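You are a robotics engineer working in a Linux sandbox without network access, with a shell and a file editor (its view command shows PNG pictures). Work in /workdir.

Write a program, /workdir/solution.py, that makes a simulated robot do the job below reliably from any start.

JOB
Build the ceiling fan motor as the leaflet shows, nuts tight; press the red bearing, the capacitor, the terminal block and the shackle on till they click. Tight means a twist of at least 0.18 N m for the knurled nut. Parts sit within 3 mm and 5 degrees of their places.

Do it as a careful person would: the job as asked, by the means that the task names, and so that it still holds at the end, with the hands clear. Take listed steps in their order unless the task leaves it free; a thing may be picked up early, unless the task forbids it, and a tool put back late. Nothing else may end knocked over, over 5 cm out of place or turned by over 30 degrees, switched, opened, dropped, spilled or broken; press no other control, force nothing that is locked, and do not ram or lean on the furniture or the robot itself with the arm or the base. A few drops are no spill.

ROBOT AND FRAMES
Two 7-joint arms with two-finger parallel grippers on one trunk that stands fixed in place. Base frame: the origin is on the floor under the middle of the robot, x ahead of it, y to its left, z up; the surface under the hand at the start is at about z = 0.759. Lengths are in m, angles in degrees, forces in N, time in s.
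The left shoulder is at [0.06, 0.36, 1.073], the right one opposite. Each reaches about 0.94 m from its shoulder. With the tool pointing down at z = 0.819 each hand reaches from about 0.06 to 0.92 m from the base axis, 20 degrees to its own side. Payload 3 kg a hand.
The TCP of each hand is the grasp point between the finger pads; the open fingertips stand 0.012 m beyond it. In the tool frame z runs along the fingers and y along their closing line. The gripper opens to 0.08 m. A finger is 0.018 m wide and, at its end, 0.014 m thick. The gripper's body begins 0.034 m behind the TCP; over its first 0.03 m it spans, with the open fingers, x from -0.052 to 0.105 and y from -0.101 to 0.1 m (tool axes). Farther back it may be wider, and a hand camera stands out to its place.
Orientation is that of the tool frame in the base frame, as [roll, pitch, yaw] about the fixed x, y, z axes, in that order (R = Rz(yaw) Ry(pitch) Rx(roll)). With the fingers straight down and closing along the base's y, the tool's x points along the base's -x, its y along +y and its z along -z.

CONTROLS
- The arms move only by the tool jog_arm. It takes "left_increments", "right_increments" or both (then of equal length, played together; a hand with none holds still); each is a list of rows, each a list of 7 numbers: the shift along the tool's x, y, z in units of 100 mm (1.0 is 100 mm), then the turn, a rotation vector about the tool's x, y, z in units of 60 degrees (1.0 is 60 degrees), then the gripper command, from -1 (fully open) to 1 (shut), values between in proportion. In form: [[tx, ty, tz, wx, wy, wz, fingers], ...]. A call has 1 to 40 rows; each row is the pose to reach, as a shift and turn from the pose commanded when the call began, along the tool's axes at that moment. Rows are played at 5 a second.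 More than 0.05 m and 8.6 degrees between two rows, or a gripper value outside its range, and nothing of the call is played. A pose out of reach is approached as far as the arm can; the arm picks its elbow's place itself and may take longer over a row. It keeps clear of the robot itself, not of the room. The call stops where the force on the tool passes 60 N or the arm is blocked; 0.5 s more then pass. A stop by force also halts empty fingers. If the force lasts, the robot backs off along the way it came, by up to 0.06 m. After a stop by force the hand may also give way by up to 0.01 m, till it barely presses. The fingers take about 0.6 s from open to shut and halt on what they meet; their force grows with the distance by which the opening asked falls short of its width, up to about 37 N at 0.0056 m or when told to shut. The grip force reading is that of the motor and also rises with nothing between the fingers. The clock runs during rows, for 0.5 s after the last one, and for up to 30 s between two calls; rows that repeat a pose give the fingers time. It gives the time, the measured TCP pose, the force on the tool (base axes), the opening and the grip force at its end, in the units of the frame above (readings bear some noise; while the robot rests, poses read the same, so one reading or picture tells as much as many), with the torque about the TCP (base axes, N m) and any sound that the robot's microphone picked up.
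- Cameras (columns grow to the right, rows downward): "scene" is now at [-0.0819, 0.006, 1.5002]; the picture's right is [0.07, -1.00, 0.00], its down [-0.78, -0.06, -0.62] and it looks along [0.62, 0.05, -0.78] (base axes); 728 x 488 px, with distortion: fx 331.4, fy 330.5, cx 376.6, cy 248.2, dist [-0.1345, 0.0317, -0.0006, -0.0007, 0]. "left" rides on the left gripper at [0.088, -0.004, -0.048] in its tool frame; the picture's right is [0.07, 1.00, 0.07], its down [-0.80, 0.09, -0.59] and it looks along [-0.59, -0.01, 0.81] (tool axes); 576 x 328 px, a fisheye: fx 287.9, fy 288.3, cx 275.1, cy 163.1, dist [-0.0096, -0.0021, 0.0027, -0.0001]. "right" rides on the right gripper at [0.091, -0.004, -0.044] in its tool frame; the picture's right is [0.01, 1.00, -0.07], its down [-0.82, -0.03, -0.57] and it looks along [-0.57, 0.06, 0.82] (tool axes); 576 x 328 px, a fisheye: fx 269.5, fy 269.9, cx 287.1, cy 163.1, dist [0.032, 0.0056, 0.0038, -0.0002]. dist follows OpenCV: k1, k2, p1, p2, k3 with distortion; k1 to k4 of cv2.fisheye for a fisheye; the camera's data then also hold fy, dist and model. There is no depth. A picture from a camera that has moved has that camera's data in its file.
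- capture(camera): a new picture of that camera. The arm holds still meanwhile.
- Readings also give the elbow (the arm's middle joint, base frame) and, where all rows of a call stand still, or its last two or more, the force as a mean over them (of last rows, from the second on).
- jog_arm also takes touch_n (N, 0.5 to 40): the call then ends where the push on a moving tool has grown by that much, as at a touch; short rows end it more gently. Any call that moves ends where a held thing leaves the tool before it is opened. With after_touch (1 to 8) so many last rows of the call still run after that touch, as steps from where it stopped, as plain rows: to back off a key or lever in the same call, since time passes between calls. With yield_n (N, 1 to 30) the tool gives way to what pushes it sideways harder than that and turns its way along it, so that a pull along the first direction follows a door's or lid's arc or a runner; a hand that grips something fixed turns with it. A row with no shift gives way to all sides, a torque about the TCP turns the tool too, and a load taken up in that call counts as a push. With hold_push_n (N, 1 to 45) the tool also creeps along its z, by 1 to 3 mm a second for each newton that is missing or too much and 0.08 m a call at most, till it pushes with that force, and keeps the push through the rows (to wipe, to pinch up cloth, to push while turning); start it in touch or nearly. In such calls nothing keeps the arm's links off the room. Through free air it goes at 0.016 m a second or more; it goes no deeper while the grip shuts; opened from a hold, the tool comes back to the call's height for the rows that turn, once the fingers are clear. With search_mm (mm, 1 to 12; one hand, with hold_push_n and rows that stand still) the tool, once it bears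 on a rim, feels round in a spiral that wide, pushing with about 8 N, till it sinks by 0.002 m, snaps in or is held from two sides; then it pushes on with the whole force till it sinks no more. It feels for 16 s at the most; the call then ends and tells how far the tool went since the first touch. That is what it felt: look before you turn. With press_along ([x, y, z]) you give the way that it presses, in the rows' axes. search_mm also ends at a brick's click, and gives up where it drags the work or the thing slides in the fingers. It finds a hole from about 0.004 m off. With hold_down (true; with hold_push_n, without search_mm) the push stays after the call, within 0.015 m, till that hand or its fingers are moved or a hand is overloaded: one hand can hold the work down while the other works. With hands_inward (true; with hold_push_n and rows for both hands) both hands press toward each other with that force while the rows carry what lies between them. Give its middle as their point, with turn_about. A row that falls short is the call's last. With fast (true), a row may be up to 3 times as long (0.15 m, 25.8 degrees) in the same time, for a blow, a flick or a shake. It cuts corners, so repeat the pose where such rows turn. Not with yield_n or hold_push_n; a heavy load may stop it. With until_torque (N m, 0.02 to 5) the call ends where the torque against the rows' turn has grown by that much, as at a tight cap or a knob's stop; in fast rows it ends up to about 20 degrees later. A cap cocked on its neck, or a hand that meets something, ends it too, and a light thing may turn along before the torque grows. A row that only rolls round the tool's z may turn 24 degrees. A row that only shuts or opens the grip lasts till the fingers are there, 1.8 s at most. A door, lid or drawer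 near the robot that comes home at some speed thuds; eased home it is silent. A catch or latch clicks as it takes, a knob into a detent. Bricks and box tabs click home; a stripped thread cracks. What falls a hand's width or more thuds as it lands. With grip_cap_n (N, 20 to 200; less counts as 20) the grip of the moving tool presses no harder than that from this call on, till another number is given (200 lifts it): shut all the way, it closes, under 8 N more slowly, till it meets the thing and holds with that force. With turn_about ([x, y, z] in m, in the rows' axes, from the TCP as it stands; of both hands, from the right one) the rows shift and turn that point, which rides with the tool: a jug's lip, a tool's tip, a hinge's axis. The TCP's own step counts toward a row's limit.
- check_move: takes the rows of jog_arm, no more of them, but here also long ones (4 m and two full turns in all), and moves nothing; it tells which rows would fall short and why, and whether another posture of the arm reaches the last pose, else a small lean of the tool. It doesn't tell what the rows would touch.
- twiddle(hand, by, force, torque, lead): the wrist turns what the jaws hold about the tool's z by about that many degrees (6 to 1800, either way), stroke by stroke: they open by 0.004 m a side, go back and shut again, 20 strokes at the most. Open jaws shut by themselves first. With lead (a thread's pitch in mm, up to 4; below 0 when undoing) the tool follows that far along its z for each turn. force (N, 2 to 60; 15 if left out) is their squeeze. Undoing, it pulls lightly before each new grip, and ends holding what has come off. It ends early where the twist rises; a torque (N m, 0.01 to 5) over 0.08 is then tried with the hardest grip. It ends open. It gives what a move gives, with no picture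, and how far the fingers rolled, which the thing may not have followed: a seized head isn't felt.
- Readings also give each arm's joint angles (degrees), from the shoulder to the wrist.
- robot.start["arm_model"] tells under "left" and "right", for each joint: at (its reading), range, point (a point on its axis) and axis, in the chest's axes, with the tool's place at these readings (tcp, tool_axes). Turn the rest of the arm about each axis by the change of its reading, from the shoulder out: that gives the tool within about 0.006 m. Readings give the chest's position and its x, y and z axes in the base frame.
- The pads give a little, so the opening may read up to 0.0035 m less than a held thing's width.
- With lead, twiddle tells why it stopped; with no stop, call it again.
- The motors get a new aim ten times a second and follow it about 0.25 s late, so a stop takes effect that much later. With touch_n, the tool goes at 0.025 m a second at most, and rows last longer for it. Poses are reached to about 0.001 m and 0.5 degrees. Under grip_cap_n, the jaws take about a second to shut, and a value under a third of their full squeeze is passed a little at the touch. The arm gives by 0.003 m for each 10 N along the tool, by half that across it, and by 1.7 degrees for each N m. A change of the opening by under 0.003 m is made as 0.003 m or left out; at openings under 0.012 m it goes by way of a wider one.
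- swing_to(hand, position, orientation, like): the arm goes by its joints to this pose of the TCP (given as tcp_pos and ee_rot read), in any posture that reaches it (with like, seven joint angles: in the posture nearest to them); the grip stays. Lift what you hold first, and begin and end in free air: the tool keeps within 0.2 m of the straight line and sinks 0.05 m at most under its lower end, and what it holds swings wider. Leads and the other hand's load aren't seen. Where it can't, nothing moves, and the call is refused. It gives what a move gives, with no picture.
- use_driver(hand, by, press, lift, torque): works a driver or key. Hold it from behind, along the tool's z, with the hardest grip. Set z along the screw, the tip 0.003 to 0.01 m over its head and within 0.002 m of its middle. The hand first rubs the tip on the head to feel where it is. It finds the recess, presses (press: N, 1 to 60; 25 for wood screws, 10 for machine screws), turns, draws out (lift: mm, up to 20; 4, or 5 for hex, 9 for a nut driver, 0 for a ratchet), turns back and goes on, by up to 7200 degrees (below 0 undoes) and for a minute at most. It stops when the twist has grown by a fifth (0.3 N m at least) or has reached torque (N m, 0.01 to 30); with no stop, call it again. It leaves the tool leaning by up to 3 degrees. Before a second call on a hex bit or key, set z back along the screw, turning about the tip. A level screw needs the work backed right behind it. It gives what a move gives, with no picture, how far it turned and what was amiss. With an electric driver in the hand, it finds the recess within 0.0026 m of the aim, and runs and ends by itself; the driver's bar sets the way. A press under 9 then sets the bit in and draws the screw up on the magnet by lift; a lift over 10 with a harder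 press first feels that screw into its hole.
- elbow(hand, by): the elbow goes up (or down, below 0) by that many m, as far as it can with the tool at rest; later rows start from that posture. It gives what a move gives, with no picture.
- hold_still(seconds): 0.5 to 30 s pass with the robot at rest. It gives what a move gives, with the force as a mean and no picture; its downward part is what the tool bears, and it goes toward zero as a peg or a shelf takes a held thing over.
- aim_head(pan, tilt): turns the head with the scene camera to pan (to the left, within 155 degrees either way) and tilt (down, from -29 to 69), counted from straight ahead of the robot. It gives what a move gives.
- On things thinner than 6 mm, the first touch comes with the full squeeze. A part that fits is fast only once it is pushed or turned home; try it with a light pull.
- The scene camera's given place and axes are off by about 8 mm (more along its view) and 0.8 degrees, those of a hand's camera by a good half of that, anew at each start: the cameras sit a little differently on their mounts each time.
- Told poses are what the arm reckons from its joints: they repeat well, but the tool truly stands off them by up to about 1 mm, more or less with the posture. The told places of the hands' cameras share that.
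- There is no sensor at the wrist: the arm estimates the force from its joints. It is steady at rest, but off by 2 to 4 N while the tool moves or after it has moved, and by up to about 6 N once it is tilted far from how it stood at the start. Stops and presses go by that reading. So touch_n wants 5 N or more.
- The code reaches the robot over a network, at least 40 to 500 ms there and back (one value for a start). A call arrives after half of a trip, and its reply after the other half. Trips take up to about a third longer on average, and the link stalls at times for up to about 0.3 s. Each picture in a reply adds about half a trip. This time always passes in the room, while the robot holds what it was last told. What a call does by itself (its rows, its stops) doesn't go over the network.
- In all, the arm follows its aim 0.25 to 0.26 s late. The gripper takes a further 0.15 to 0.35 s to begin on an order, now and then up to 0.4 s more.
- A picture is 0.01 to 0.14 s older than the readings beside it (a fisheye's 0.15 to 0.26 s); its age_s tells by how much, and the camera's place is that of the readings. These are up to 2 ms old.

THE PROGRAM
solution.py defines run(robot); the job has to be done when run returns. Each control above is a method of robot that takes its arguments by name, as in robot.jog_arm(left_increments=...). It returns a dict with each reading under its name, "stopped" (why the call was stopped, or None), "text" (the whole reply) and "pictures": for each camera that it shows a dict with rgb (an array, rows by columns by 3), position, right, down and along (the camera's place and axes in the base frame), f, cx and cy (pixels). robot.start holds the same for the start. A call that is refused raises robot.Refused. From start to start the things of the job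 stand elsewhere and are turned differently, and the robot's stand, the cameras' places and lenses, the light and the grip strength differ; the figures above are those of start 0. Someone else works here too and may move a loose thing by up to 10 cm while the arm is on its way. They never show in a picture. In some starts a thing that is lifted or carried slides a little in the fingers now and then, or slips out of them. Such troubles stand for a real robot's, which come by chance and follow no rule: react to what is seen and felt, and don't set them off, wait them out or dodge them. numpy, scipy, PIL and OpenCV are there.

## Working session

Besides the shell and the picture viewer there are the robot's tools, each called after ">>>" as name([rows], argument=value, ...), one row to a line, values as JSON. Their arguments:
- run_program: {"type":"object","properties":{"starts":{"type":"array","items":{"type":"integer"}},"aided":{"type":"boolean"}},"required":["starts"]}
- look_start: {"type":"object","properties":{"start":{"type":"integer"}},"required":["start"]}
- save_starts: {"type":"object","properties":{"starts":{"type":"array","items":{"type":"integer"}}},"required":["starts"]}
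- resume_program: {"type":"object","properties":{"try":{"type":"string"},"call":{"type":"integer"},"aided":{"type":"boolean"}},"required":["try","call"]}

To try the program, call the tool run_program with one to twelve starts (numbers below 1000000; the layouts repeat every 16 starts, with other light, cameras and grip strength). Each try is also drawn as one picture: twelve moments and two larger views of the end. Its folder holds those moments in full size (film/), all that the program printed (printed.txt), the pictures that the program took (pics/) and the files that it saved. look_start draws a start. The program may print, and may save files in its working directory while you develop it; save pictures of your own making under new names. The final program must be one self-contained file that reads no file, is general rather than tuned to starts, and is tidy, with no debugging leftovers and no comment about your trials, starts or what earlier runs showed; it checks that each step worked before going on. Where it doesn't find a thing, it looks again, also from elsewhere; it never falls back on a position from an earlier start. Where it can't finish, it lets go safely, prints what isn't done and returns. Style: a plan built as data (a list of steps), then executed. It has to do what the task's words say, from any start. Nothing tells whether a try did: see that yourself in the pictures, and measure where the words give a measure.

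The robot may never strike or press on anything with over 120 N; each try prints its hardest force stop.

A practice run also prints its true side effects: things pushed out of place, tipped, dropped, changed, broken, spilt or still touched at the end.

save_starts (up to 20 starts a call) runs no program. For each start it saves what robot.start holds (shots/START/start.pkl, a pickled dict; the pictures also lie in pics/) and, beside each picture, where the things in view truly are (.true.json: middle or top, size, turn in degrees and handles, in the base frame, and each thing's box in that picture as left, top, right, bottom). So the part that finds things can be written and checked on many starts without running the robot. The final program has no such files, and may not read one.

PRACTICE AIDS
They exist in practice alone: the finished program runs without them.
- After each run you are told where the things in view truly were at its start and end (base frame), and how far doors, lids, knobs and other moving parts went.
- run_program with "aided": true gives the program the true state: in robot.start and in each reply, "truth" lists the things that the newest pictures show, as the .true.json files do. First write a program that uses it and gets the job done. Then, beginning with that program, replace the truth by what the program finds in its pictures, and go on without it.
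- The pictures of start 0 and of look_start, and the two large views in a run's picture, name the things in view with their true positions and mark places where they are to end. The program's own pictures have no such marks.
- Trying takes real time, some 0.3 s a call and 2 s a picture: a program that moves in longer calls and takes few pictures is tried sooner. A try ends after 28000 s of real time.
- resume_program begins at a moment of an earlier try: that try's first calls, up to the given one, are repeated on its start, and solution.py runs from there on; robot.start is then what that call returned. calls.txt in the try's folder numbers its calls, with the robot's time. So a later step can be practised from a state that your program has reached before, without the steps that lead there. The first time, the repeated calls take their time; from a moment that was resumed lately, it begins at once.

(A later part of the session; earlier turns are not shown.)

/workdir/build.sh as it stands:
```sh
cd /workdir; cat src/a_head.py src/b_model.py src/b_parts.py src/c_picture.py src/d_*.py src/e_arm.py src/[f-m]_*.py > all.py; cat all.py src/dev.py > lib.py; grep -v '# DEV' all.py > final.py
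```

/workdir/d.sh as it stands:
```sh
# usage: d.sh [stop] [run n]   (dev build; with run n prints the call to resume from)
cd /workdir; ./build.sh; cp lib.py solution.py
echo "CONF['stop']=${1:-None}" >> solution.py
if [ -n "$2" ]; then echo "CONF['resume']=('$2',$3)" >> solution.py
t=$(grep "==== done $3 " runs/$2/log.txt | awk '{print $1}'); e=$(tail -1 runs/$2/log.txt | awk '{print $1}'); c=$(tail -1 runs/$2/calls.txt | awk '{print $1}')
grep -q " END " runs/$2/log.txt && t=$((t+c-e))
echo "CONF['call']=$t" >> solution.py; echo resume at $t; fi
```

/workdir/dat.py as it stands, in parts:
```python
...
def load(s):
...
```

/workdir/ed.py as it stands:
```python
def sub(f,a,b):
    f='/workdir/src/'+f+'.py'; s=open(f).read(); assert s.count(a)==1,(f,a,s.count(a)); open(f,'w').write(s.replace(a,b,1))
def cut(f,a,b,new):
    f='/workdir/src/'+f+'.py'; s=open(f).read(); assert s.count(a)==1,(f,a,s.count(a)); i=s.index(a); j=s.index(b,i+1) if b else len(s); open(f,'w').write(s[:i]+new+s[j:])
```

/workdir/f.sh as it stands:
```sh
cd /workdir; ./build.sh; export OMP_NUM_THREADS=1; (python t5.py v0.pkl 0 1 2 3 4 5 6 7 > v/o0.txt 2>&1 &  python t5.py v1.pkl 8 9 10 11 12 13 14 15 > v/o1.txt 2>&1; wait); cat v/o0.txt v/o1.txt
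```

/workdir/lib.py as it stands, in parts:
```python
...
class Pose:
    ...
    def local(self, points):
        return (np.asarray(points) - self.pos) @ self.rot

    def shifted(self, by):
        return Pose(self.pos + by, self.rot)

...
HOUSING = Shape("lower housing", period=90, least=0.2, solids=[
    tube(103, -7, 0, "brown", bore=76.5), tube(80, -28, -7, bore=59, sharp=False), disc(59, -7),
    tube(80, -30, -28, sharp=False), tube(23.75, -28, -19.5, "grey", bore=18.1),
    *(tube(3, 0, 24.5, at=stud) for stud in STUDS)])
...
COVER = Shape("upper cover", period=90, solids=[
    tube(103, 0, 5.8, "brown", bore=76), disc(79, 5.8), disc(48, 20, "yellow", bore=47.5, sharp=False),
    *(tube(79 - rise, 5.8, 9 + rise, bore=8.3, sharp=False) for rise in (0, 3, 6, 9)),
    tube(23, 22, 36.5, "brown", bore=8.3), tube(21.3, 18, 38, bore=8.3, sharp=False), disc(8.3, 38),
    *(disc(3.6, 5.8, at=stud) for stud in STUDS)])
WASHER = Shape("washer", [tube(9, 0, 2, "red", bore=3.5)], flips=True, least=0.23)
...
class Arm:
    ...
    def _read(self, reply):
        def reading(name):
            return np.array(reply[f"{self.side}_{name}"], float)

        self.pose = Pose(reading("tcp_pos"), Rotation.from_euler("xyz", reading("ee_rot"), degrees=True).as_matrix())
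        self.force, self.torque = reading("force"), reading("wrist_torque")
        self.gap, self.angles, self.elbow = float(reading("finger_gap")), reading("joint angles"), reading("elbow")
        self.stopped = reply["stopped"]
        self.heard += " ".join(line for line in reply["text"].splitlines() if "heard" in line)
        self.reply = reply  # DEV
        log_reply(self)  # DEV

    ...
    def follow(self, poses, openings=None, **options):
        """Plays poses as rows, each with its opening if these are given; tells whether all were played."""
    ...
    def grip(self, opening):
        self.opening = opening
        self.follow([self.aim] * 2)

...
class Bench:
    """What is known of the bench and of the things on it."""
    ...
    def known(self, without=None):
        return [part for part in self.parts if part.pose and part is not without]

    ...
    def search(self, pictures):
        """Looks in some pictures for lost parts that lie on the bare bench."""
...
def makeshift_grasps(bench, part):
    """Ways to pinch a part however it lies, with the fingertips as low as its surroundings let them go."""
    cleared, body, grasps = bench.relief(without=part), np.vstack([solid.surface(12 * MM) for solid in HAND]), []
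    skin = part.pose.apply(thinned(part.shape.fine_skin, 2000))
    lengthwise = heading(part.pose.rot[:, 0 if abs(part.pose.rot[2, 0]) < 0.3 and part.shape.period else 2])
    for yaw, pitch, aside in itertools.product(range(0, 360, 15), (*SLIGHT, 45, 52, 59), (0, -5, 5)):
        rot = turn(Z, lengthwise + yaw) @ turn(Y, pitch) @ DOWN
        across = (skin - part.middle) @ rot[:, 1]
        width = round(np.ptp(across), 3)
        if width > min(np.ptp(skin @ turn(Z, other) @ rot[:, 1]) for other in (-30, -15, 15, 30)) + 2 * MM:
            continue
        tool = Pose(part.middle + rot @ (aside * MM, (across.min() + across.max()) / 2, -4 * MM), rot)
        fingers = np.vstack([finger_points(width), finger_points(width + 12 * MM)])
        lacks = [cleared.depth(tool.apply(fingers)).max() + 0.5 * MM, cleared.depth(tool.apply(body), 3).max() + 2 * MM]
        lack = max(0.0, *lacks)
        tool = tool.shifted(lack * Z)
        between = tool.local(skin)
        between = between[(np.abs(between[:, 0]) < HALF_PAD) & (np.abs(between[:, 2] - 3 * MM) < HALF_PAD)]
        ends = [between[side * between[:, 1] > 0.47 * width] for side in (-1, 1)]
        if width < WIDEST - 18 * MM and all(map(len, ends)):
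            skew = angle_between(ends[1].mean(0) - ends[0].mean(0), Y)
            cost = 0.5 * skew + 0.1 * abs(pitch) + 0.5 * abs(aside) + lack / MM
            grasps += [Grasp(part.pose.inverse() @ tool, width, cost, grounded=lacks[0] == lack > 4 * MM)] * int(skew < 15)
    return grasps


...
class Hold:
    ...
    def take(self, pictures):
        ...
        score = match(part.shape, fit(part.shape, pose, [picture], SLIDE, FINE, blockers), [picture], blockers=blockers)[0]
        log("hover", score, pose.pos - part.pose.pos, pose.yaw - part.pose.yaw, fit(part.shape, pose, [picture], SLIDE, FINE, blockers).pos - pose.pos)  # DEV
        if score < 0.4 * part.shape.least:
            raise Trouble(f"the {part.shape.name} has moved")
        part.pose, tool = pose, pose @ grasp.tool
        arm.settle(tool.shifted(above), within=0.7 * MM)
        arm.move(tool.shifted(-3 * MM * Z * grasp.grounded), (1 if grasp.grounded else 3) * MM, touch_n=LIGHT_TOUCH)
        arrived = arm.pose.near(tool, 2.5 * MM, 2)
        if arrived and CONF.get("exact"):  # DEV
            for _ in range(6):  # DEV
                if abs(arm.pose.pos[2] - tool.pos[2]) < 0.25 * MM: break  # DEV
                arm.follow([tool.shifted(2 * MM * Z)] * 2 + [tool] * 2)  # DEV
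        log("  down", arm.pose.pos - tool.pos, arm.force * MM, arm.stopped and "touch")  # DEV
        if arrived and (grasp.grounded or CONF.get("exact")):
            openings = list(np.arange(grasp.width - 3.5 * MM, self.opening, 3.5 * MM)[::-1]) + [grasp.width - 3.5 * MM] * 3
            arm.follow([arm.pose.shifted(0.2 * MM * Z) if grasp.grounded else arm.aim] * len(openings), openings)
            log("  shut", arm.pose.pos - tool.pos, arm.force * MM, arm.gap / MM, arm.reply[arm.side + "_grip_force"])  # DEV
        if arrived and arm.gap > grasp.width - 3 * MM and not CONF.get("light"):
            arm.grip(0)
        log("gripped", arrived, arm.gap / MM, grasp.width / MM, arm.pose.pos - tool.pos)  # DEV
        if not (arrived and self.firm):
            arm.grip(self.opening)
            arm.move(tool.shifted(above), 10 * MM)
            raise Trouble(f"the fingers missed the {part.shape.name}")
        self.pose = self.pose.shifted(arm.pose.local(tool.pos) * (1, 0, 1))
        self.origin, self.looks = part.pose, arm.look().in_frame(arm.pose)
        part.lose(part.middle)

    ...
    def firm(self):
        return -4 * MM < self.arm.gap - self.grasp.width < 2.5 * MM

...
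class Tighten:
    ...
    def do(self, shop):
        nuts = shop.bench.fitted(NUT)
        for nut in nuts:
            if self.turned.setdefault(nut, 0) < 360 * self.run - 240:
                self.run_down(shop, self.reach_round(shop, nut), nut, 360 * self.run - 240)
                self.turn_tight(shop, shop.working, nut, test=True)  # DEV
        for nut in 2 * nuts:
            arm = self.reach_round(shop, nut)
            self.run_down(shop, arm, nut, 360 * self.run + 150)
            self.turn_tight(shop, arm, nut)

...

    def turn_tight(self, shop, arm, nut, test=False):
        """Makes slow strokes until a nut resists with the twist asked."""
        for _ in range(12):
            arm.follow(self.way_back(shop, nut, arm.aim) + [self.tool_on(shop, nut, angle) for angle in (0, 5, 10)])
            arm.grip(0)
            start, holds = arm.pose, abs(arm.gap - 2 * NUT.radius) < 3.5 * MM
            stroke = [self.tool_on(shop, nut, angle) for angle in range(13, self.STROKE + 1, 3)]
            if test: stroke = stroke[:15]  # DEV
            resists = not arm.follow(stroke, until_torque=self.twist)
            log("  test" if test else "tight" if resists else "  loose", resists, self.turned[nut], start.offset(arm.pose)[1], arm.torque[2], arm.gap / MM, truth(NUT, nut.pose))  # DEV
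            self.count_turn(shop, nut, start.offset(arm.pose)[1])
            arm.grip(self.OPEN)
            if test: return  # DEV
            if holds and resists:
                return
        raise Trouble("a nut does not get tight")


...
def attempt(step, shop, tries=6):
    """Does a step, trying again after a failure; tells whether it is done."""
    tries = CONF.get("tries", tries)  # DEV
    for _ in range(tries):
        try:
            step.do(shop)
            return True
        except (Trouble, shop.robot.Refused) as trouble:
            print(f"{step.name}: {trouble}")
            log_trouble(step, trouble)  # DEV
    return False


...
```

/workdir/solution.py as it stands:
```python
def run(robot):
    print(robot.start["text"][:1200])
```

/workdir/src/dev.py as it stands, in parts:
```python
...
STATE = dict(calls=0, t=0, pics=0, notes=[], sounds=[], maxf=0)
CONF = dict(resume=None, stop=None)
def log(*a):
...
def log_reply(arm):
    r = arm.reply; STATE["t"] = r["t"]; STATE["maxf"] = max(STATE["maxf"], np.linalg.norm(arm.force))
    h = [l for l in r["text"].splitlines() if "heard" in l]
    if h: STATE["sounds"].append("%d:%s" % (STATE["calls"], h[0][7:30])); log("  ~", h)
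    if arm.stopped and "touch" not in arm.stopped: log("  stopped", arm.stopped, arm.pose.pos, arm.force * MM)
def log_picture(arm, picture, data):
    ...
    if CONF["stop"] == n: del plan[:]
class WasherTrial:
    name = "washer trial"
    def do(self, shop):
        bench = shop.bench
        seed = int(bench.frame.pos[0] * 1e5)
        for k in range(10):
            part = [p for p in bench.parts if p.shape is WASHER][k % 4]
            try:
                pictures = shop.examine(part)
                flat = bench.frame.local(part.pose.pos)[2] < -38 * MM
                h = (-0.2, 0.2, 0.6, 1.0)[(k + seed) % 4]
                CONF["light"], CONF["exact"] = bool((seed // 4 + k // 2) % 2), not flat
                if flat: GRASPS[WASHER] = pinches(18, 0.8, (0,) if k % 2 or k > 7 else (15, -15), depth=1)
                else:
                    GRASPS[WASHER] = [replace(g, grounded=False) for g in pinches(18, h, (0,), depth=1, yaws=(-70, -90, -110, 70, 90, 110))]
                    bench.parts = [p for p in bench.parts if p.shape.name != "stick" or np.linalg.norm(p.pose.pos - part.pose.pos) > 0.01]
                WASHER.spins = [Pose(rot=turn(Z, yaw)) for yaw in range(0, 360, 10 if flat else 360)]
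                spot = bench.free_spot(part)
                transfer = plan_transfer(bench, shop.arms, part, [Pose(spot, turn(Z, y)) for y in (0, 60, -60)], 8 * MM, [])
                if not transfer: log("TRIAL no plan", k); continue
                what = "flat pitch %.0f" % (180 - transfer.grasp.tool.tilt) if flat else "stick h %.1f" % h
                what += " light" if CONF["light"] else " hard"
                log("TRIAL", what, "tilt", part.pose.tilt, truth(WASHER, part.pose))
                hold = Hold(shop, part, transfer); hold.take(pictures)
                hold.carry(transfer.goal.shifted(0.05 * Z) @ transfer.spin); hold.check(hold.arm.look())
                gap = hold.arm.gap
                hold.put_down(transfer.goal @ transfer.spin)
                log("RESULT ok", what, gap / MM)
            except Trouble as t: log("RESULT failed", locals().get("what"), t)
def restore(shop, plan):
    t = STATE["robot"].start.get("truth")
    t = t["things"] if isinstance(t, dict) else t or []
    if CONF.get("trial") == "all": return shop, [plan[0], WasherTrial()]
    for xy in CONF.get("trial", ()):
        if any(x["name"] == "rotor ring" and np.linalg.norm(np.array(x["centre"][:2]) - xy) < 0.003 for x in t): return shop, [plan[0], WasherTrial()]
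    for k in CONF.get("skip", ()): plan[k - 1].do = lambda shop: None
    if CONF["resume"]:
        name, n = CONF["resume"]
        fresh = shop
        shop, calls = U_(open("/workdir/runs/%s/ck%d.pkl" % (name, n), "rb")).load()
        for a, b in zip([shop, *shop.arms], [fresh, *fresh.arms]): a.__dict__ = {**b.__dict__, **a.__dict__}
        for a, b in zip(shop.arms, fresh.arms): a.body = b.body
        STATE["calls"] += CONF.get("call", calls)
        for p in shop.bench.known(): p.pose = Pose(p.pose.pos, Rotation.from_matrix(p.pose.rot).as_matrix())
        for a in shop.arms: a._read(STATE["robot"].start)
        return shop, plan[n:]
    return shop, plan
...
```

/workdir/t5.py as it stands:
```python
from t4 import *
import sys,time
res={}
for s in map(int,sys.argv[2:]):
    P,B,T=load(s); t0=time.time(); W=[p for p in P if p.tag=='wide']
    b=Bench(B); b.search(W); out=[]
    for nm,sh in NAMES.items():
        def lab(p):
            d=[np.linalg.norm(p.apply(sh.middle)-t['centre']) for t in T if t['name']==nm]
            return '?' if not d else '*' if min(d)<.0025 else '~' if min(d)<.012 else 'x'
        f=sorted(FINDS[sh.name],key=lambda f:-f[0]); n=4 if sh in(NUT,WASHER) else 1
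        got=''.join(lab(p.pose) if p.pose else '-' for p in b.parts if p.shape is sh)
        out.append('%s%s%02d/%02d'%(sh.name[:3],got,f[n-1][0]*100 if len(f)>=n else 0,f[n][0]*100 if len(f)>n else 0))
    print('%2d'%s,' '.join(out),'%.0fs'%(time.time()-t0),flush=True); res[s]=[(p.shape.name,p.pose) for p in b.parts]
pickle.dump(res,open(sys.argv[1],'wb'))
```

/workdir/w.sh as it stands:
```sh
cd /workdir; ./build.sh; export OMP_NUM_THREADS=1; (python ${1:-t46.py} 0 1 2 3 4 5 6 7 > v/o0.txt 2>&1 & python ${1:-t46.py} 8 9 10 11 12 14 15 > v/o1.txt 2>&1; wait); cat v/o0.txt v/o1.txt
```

```bash
cd /workdir; cat > e4.py <<'E'
from ed import *
cut('i_hold','        if arrived and CONF.get("exact")','        log("gripped"','''        log("  down", arm.pose.pos - tool.pos, arm.force * MM, arm.stopped and "touch")  # DEV
        if arrived and grasp.grounded:
            openings = list(np.arange(grasp.width - 2 * MM, self.opening, 3.5 * MM)[::-1]) + [grasp.width - 2 * MM] * 3
            arm.follow([arm.pose.shifted(0.2 * MM * Z)] * len(openings), openings)
            log("  shut", arm.pose.pos - tool.pos, arm.force * MM, arm.gap / MM, arm.squeeze)  # DEV
        if arrived and not (grasp.grounded and part.shape is WASHER):  # a hard grip would ride up over its thin edge
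            arm.grip(0)
''')
sub('i_hold','arm.pose.pos - tool.pos)  # DEV\n        if not (arr','arm.pose.pos - tool.pos, arm.squeeze)  # DEV\n        if not (arr')
sub('i_hold','return -4 * MM < self.arm.gap - self.grasp.width < 2.5 * MM','return -4 * MM < self.arm.gap - self.grasp.width < 2.5 * MM and self.arm.squeeze > 4')
sub('e_arm','''        self.gap, self.angles, self.elbow = float(reading("finger_gap")), reading("joint angles"), reading("elbow")
''','''        self.gap, self.squeeze, self.angles = float(reading("finger_gap")), float(reading("grip_force")), reading("joint angles")
''')
sub('g_grasp','''    for yaw, pitch, aside in itertools.product(range(0, 360, 15), (*SLIGHT, 45, 52, 59), (0, -5, 5)):
''','''    pitches = [0] if part.shape is WASHER else (*SLIGHT, 45, 52, 59)
    for yaw, pitch, aside in itertools.product(range(0, 360, 15), pitches, (0, -5, 5)):
''')
sub('j_steps','                self.turn_tight(shop, shop.working, nut, test=True)  # DEV\n','')
sub('j_steps','nut, test=False):','nut):')
sub('j_steps','            if test: stroke = stroke[:15]  # DEV\n','')
sub('j_steps','            if test: return  # DEV\n','')
sub('j_steps','"  test" if test else "tight"','"tight"')
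sub('m_plan','''        except (Trouble, shop.robot.Refused) as trouble:
            print(f"{step.name}''','''        except (Trouble, shop.robot.Refused, ValueError) as trouble:
            print(f"{step.name}''')
s=open('src/dev.py').read()
a=s.index('class WasherTrial'); b=s.index('def restore')
s=s[:a]+s[b:]
a=s.index('    t = STATE["robot"].start.get("truth")'); b=s.index('    for k in CONF.get("skip"')
s=s[:a]+s[b:]
s=s.replace('if arm.stopped and "touch" not in arm.stopped: log("  stopped", arm.stopped, arm.pose.pos, arm.force * MM)','''if arm.stopped and "as much as" not in arm.stopped: log("  stopped", arm.stopped, arm.pose.pos, arm.force * MM)
    if np.linalg.norm(arm.force[:2]) > 14: log("  SIDEFORCE", arm.force * MM, arm.pose.pos)''')
open('src/dev.py','w').write(s)
E
PYTHONPATH=. python e4.py; grep -n "elbow" src/*.py | grep -v '"""' ; time sh f.sh 2>&1 | cut -c1-200 | tail -50
```

```text
src/g_grasp.py:107:    shoulder, _, _, elbow, wrist, *_ = (bench.wall_gap(point[None]) for point in arm.kinematics.forward(angles)[1])
src/g_grasp.py:108:    return elbow > min(0.13, shoulder - 0.02) and wrist > 0.09
 0 rot*79/08 sta*38/06 bra*50/40 blu*73/25 upp*74/04 was****45/15 col*67/33 car*61/07 red*60/13 nut****63/19 cap*45/14 ter?51/28 sha?44/40 45s
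 1 rot*70/09 sta*36/06 bra*67/28 blu*73/11 upp*73/05 was****42/14 col*44/24 car*57/06 red*56/12 nut****54/23 cap*35/12 ter*46/18 sha?28/27 51s
 2 rot*76/10 sta*39/05 bra*46/35 blu*75/23 upp*59/05 was****37/19 col*70/44 car*64/06 red*69/10 nut****55/23 cap?42/42 ter?55/23 sha?44/33 50s
 3 rot*82/13 sta*38/06 bra*64/42 blu*77/18 upp*57/05 was****44/17 col*63/25 car*65/06 red*60/12 nut****54/25 cap*41/41 ter?53/28 sha?40/25 51s
 4 rot*74/11 sta*33/07 bra*64/42 blu*78/21 upp~67/02 was****48/13 col*68/23 car*62/08 red*52/14 nut***~58/22 cap?58/18 ter?57/21 sha?40/35 48s
 5 rot*76/09 sta*28/06 bra*65/44 blu*75/10 upp*63/06 was~*~~35/22 col*63/24 car*60/06 red*61/08 nut****49/43 cap*30/12 ter?49/29 sha?41/27 49s
 6 rot*79/11 sta*40/05 bra*51/31 blu*76/18 upp*47/05 was~*~*37/16 col*69/38 car*63/05 red*58/10 nut-***27/20 cap?50/50 ter?55/17 sha?46/38 45s
 7 rot*75/13 sta*33/05 bra*48/37 blu*73/22 upp*67/04 was****38/19 col*66/22 car*55/09 red*58/14 nut****55/18 cap*37/37 ter*48/24 sha*39/23 40s
 8 rot~72/14 sta*34/07 bra*57/47 blu*77/22 upp*70/05 was~***45/20 col*57/21 car*59/07 red*67/13 nut****61/21 cap?47/12 ter?53/17 sha?43/26 43s
 9 rot*79/09 sta*38/06 bra*53/39 blu*75/21 upp*67/06 was****53/16 col*70/27 car*59/05 red*61/16 nut****56/15 cap*51/51 ter?60/27 sha?46/30 47s
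10 rot*71/11 sta*29/07 bra*65/28 blu*70/23 upp*65/03 was***x38/21 col*58/25 car*56/15 red*57/39 nut****37/25 cap?56/56 ter?46/46 sha?38/23 47s
11 rot*77/15 sta*41/09 bra*76/34 blu*77/19 upp*75/05 was****50/15 col*71/22 car*62/09 red*66/13 nut****48/25 cap*52/52 ter?51/25 sha?45/32 46s
12 rot*75/11 sta*37/07 bra*63/41 blu*74/25 upp*57/04 was****47/20 col*68/27 car*52/07 red*66/12 nut****35/22 cap?47/40 ter?55/29 sha?43/29 50s
13 rot*76/13 sta*31/07 bra*43/38 blu*71/22 upp*65/05 was****55/09 col*61/36 car*50/05 red*46/14 nut****48/16 cap?36/35 ter?44/18 sha?34/32 45s
14 rot*71/12 sta*30/08 bra*58/32 blu*74/19 upp*73/05 was~~*~52/18 col*66/29 car*56/06 red*65/15 nut****54/27 cap?52/12 ter?53/21 sha?44/27 47s
15 rot*77/16 sta*34/06 bra*62/37 blu*74/00 upp*53/05 was****43/17 col*74/24 car*57/06 red*64/16 nut****47/28 cap?25/12 ter?49/23 sha?47/23 40s
real	6m19.104s
user	12m11.425s
sys	0m1.500s
```

```bash
cd /workdir; cat t5.py | head -30; python - <<'E'
from dat import *
P,B,T=load(10); b=Bench(B); b.parts=[p for p in b.parts if p.shape in (HOUSING,WASHER,COVER)]; b.search(P)
print([((p.middle*1000).round(1).tolist(),round(p.pose.tilt)) for p in b.known() if p.shape is WASHER]); print([t['centre'] for t in T if 'washer' in t['name']])
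E
```

```text
from t4 import *
import sys,time
res={}
for s in map(int,sys.argv[2:]):
    P,B,T=load(s); t0=time.time(); W=[p for p in P if p.tag=='wide']
    b=Bench(B); b.search(W); out=[]
    for nm,sh in NAMES.items():
        def lab(p):
            d=[np.linalg.norm(p.apply(sh.middle)-t['centre']) for t in T if t['name']==nm]
            return '?' if not d else '*' if min(d)<.0025 else '~' if min(d)<.012 else 'x'
        f=sorted(FINDS[sh.name],key=lambda f:-f[0]); n=4 if sh in(NUT,WASHER) else 1
        got=''.join(lab(p.pose) if p.pose else '-' for p in b.parts if p.shape is sh)
        out.append('%s%s%02d/%02d'%(sh.name[:3],got,f[n-1][0]*100 if len(f)>=n else 0,f[n][0]*100 if len(f)>n else 0))
    print('%2d'%s,' '.join(out),'%.0fs'%(time.time()-t0),flush=True); res[s]=[(p.shape.name,p.pose) for p in b.parts]
pickle.dump(res,open(sys.argv[1],'wb'))
[([484.8, 284.1, 786.2], 0), ([483.2, 236.0, 786.2], 0), ([439.7, 226.2, 786.2], 0), ([438.2, 275.6, 786.2], 0)]
[[0.484, 0.284, 0.787], [0.482, 0.236, 0.787], [0.437, 0.275, 0.787], [0.439, 0.226, 0.787]]
```

```bash
cd /workdir; python - <<'E'
from dat import *
r=pickle.load(open('v1.pkl','rb'))[10]; P,B,T=load(10)
for n,p in r: print(n,(B.local(p.pos)*1000).round().tolist(),round(p.tilt),end='; ')
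print([(B.local(np.array(t['centre']))*1000).round().tolist() for t in T if 'washer' in t['name']])
E
```

```text
lower housing [0.0, 0.0, 0.0] 0; upper cover [-16.0, 374.0, -42.0] 0; rotor ring [115.0, -212.0, -43.0] 0; carrier [-78.0, -215.0, -34.0] 0; stator [118.0, -383.0, -42.0] 0; blue bearing [-5.0, -219.0, -44.0] 0; red bearing [-5.0, -160.0, -42.0] 0; terminal block [-122.0, -375.0, -41.0] 0; capacitor [-127.0, -424.0, -29.0] 90; nut [-24.0, 163.0, -42.0] 0; nut [-139.0, 199.0, -51.0] 0; nut [-54.0, 212.0, -42.0] 0; nut [-83.0, 147.0, -42.0] 0; collar [-82.0, -407.0, -43.0] 0; shackle [-24.0, -321.0, -29.0] 90; brass spacer [-5.0, -275.0, -42.0] 0; washer [85.0, 154.0, -34.0] 0; washer [41.0, 148.0, -34.0] 0; washer [43.0, 198.0, -34.0] 0; washer [104.0, 203.0, -51.0] 0; sticks [-78.0, -215.0, -34.0] 0; stator stand [118.0, -383.0, -42.0] 0; stick [43.0, 198.0, -34.0] 0; stick [41.0, 148.0, -34.0] 0; stick [85.0, 154.0, -34.0] 0; [[90.0, 202.0, -32.0], [83.0, 154.0, -32.0], [42.0, 198.0, -32.0], [39.0, 149.0, -32.0]]
```

```bash
cd /workdir; sh w.sh 2>&1 | grep -cE "c40|NONE|Error"; ./d.sh None; echo "CONF['tries']=5" >> solution.py; grep -n CONF final.py; python -c "import final"
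```

```text
0
```

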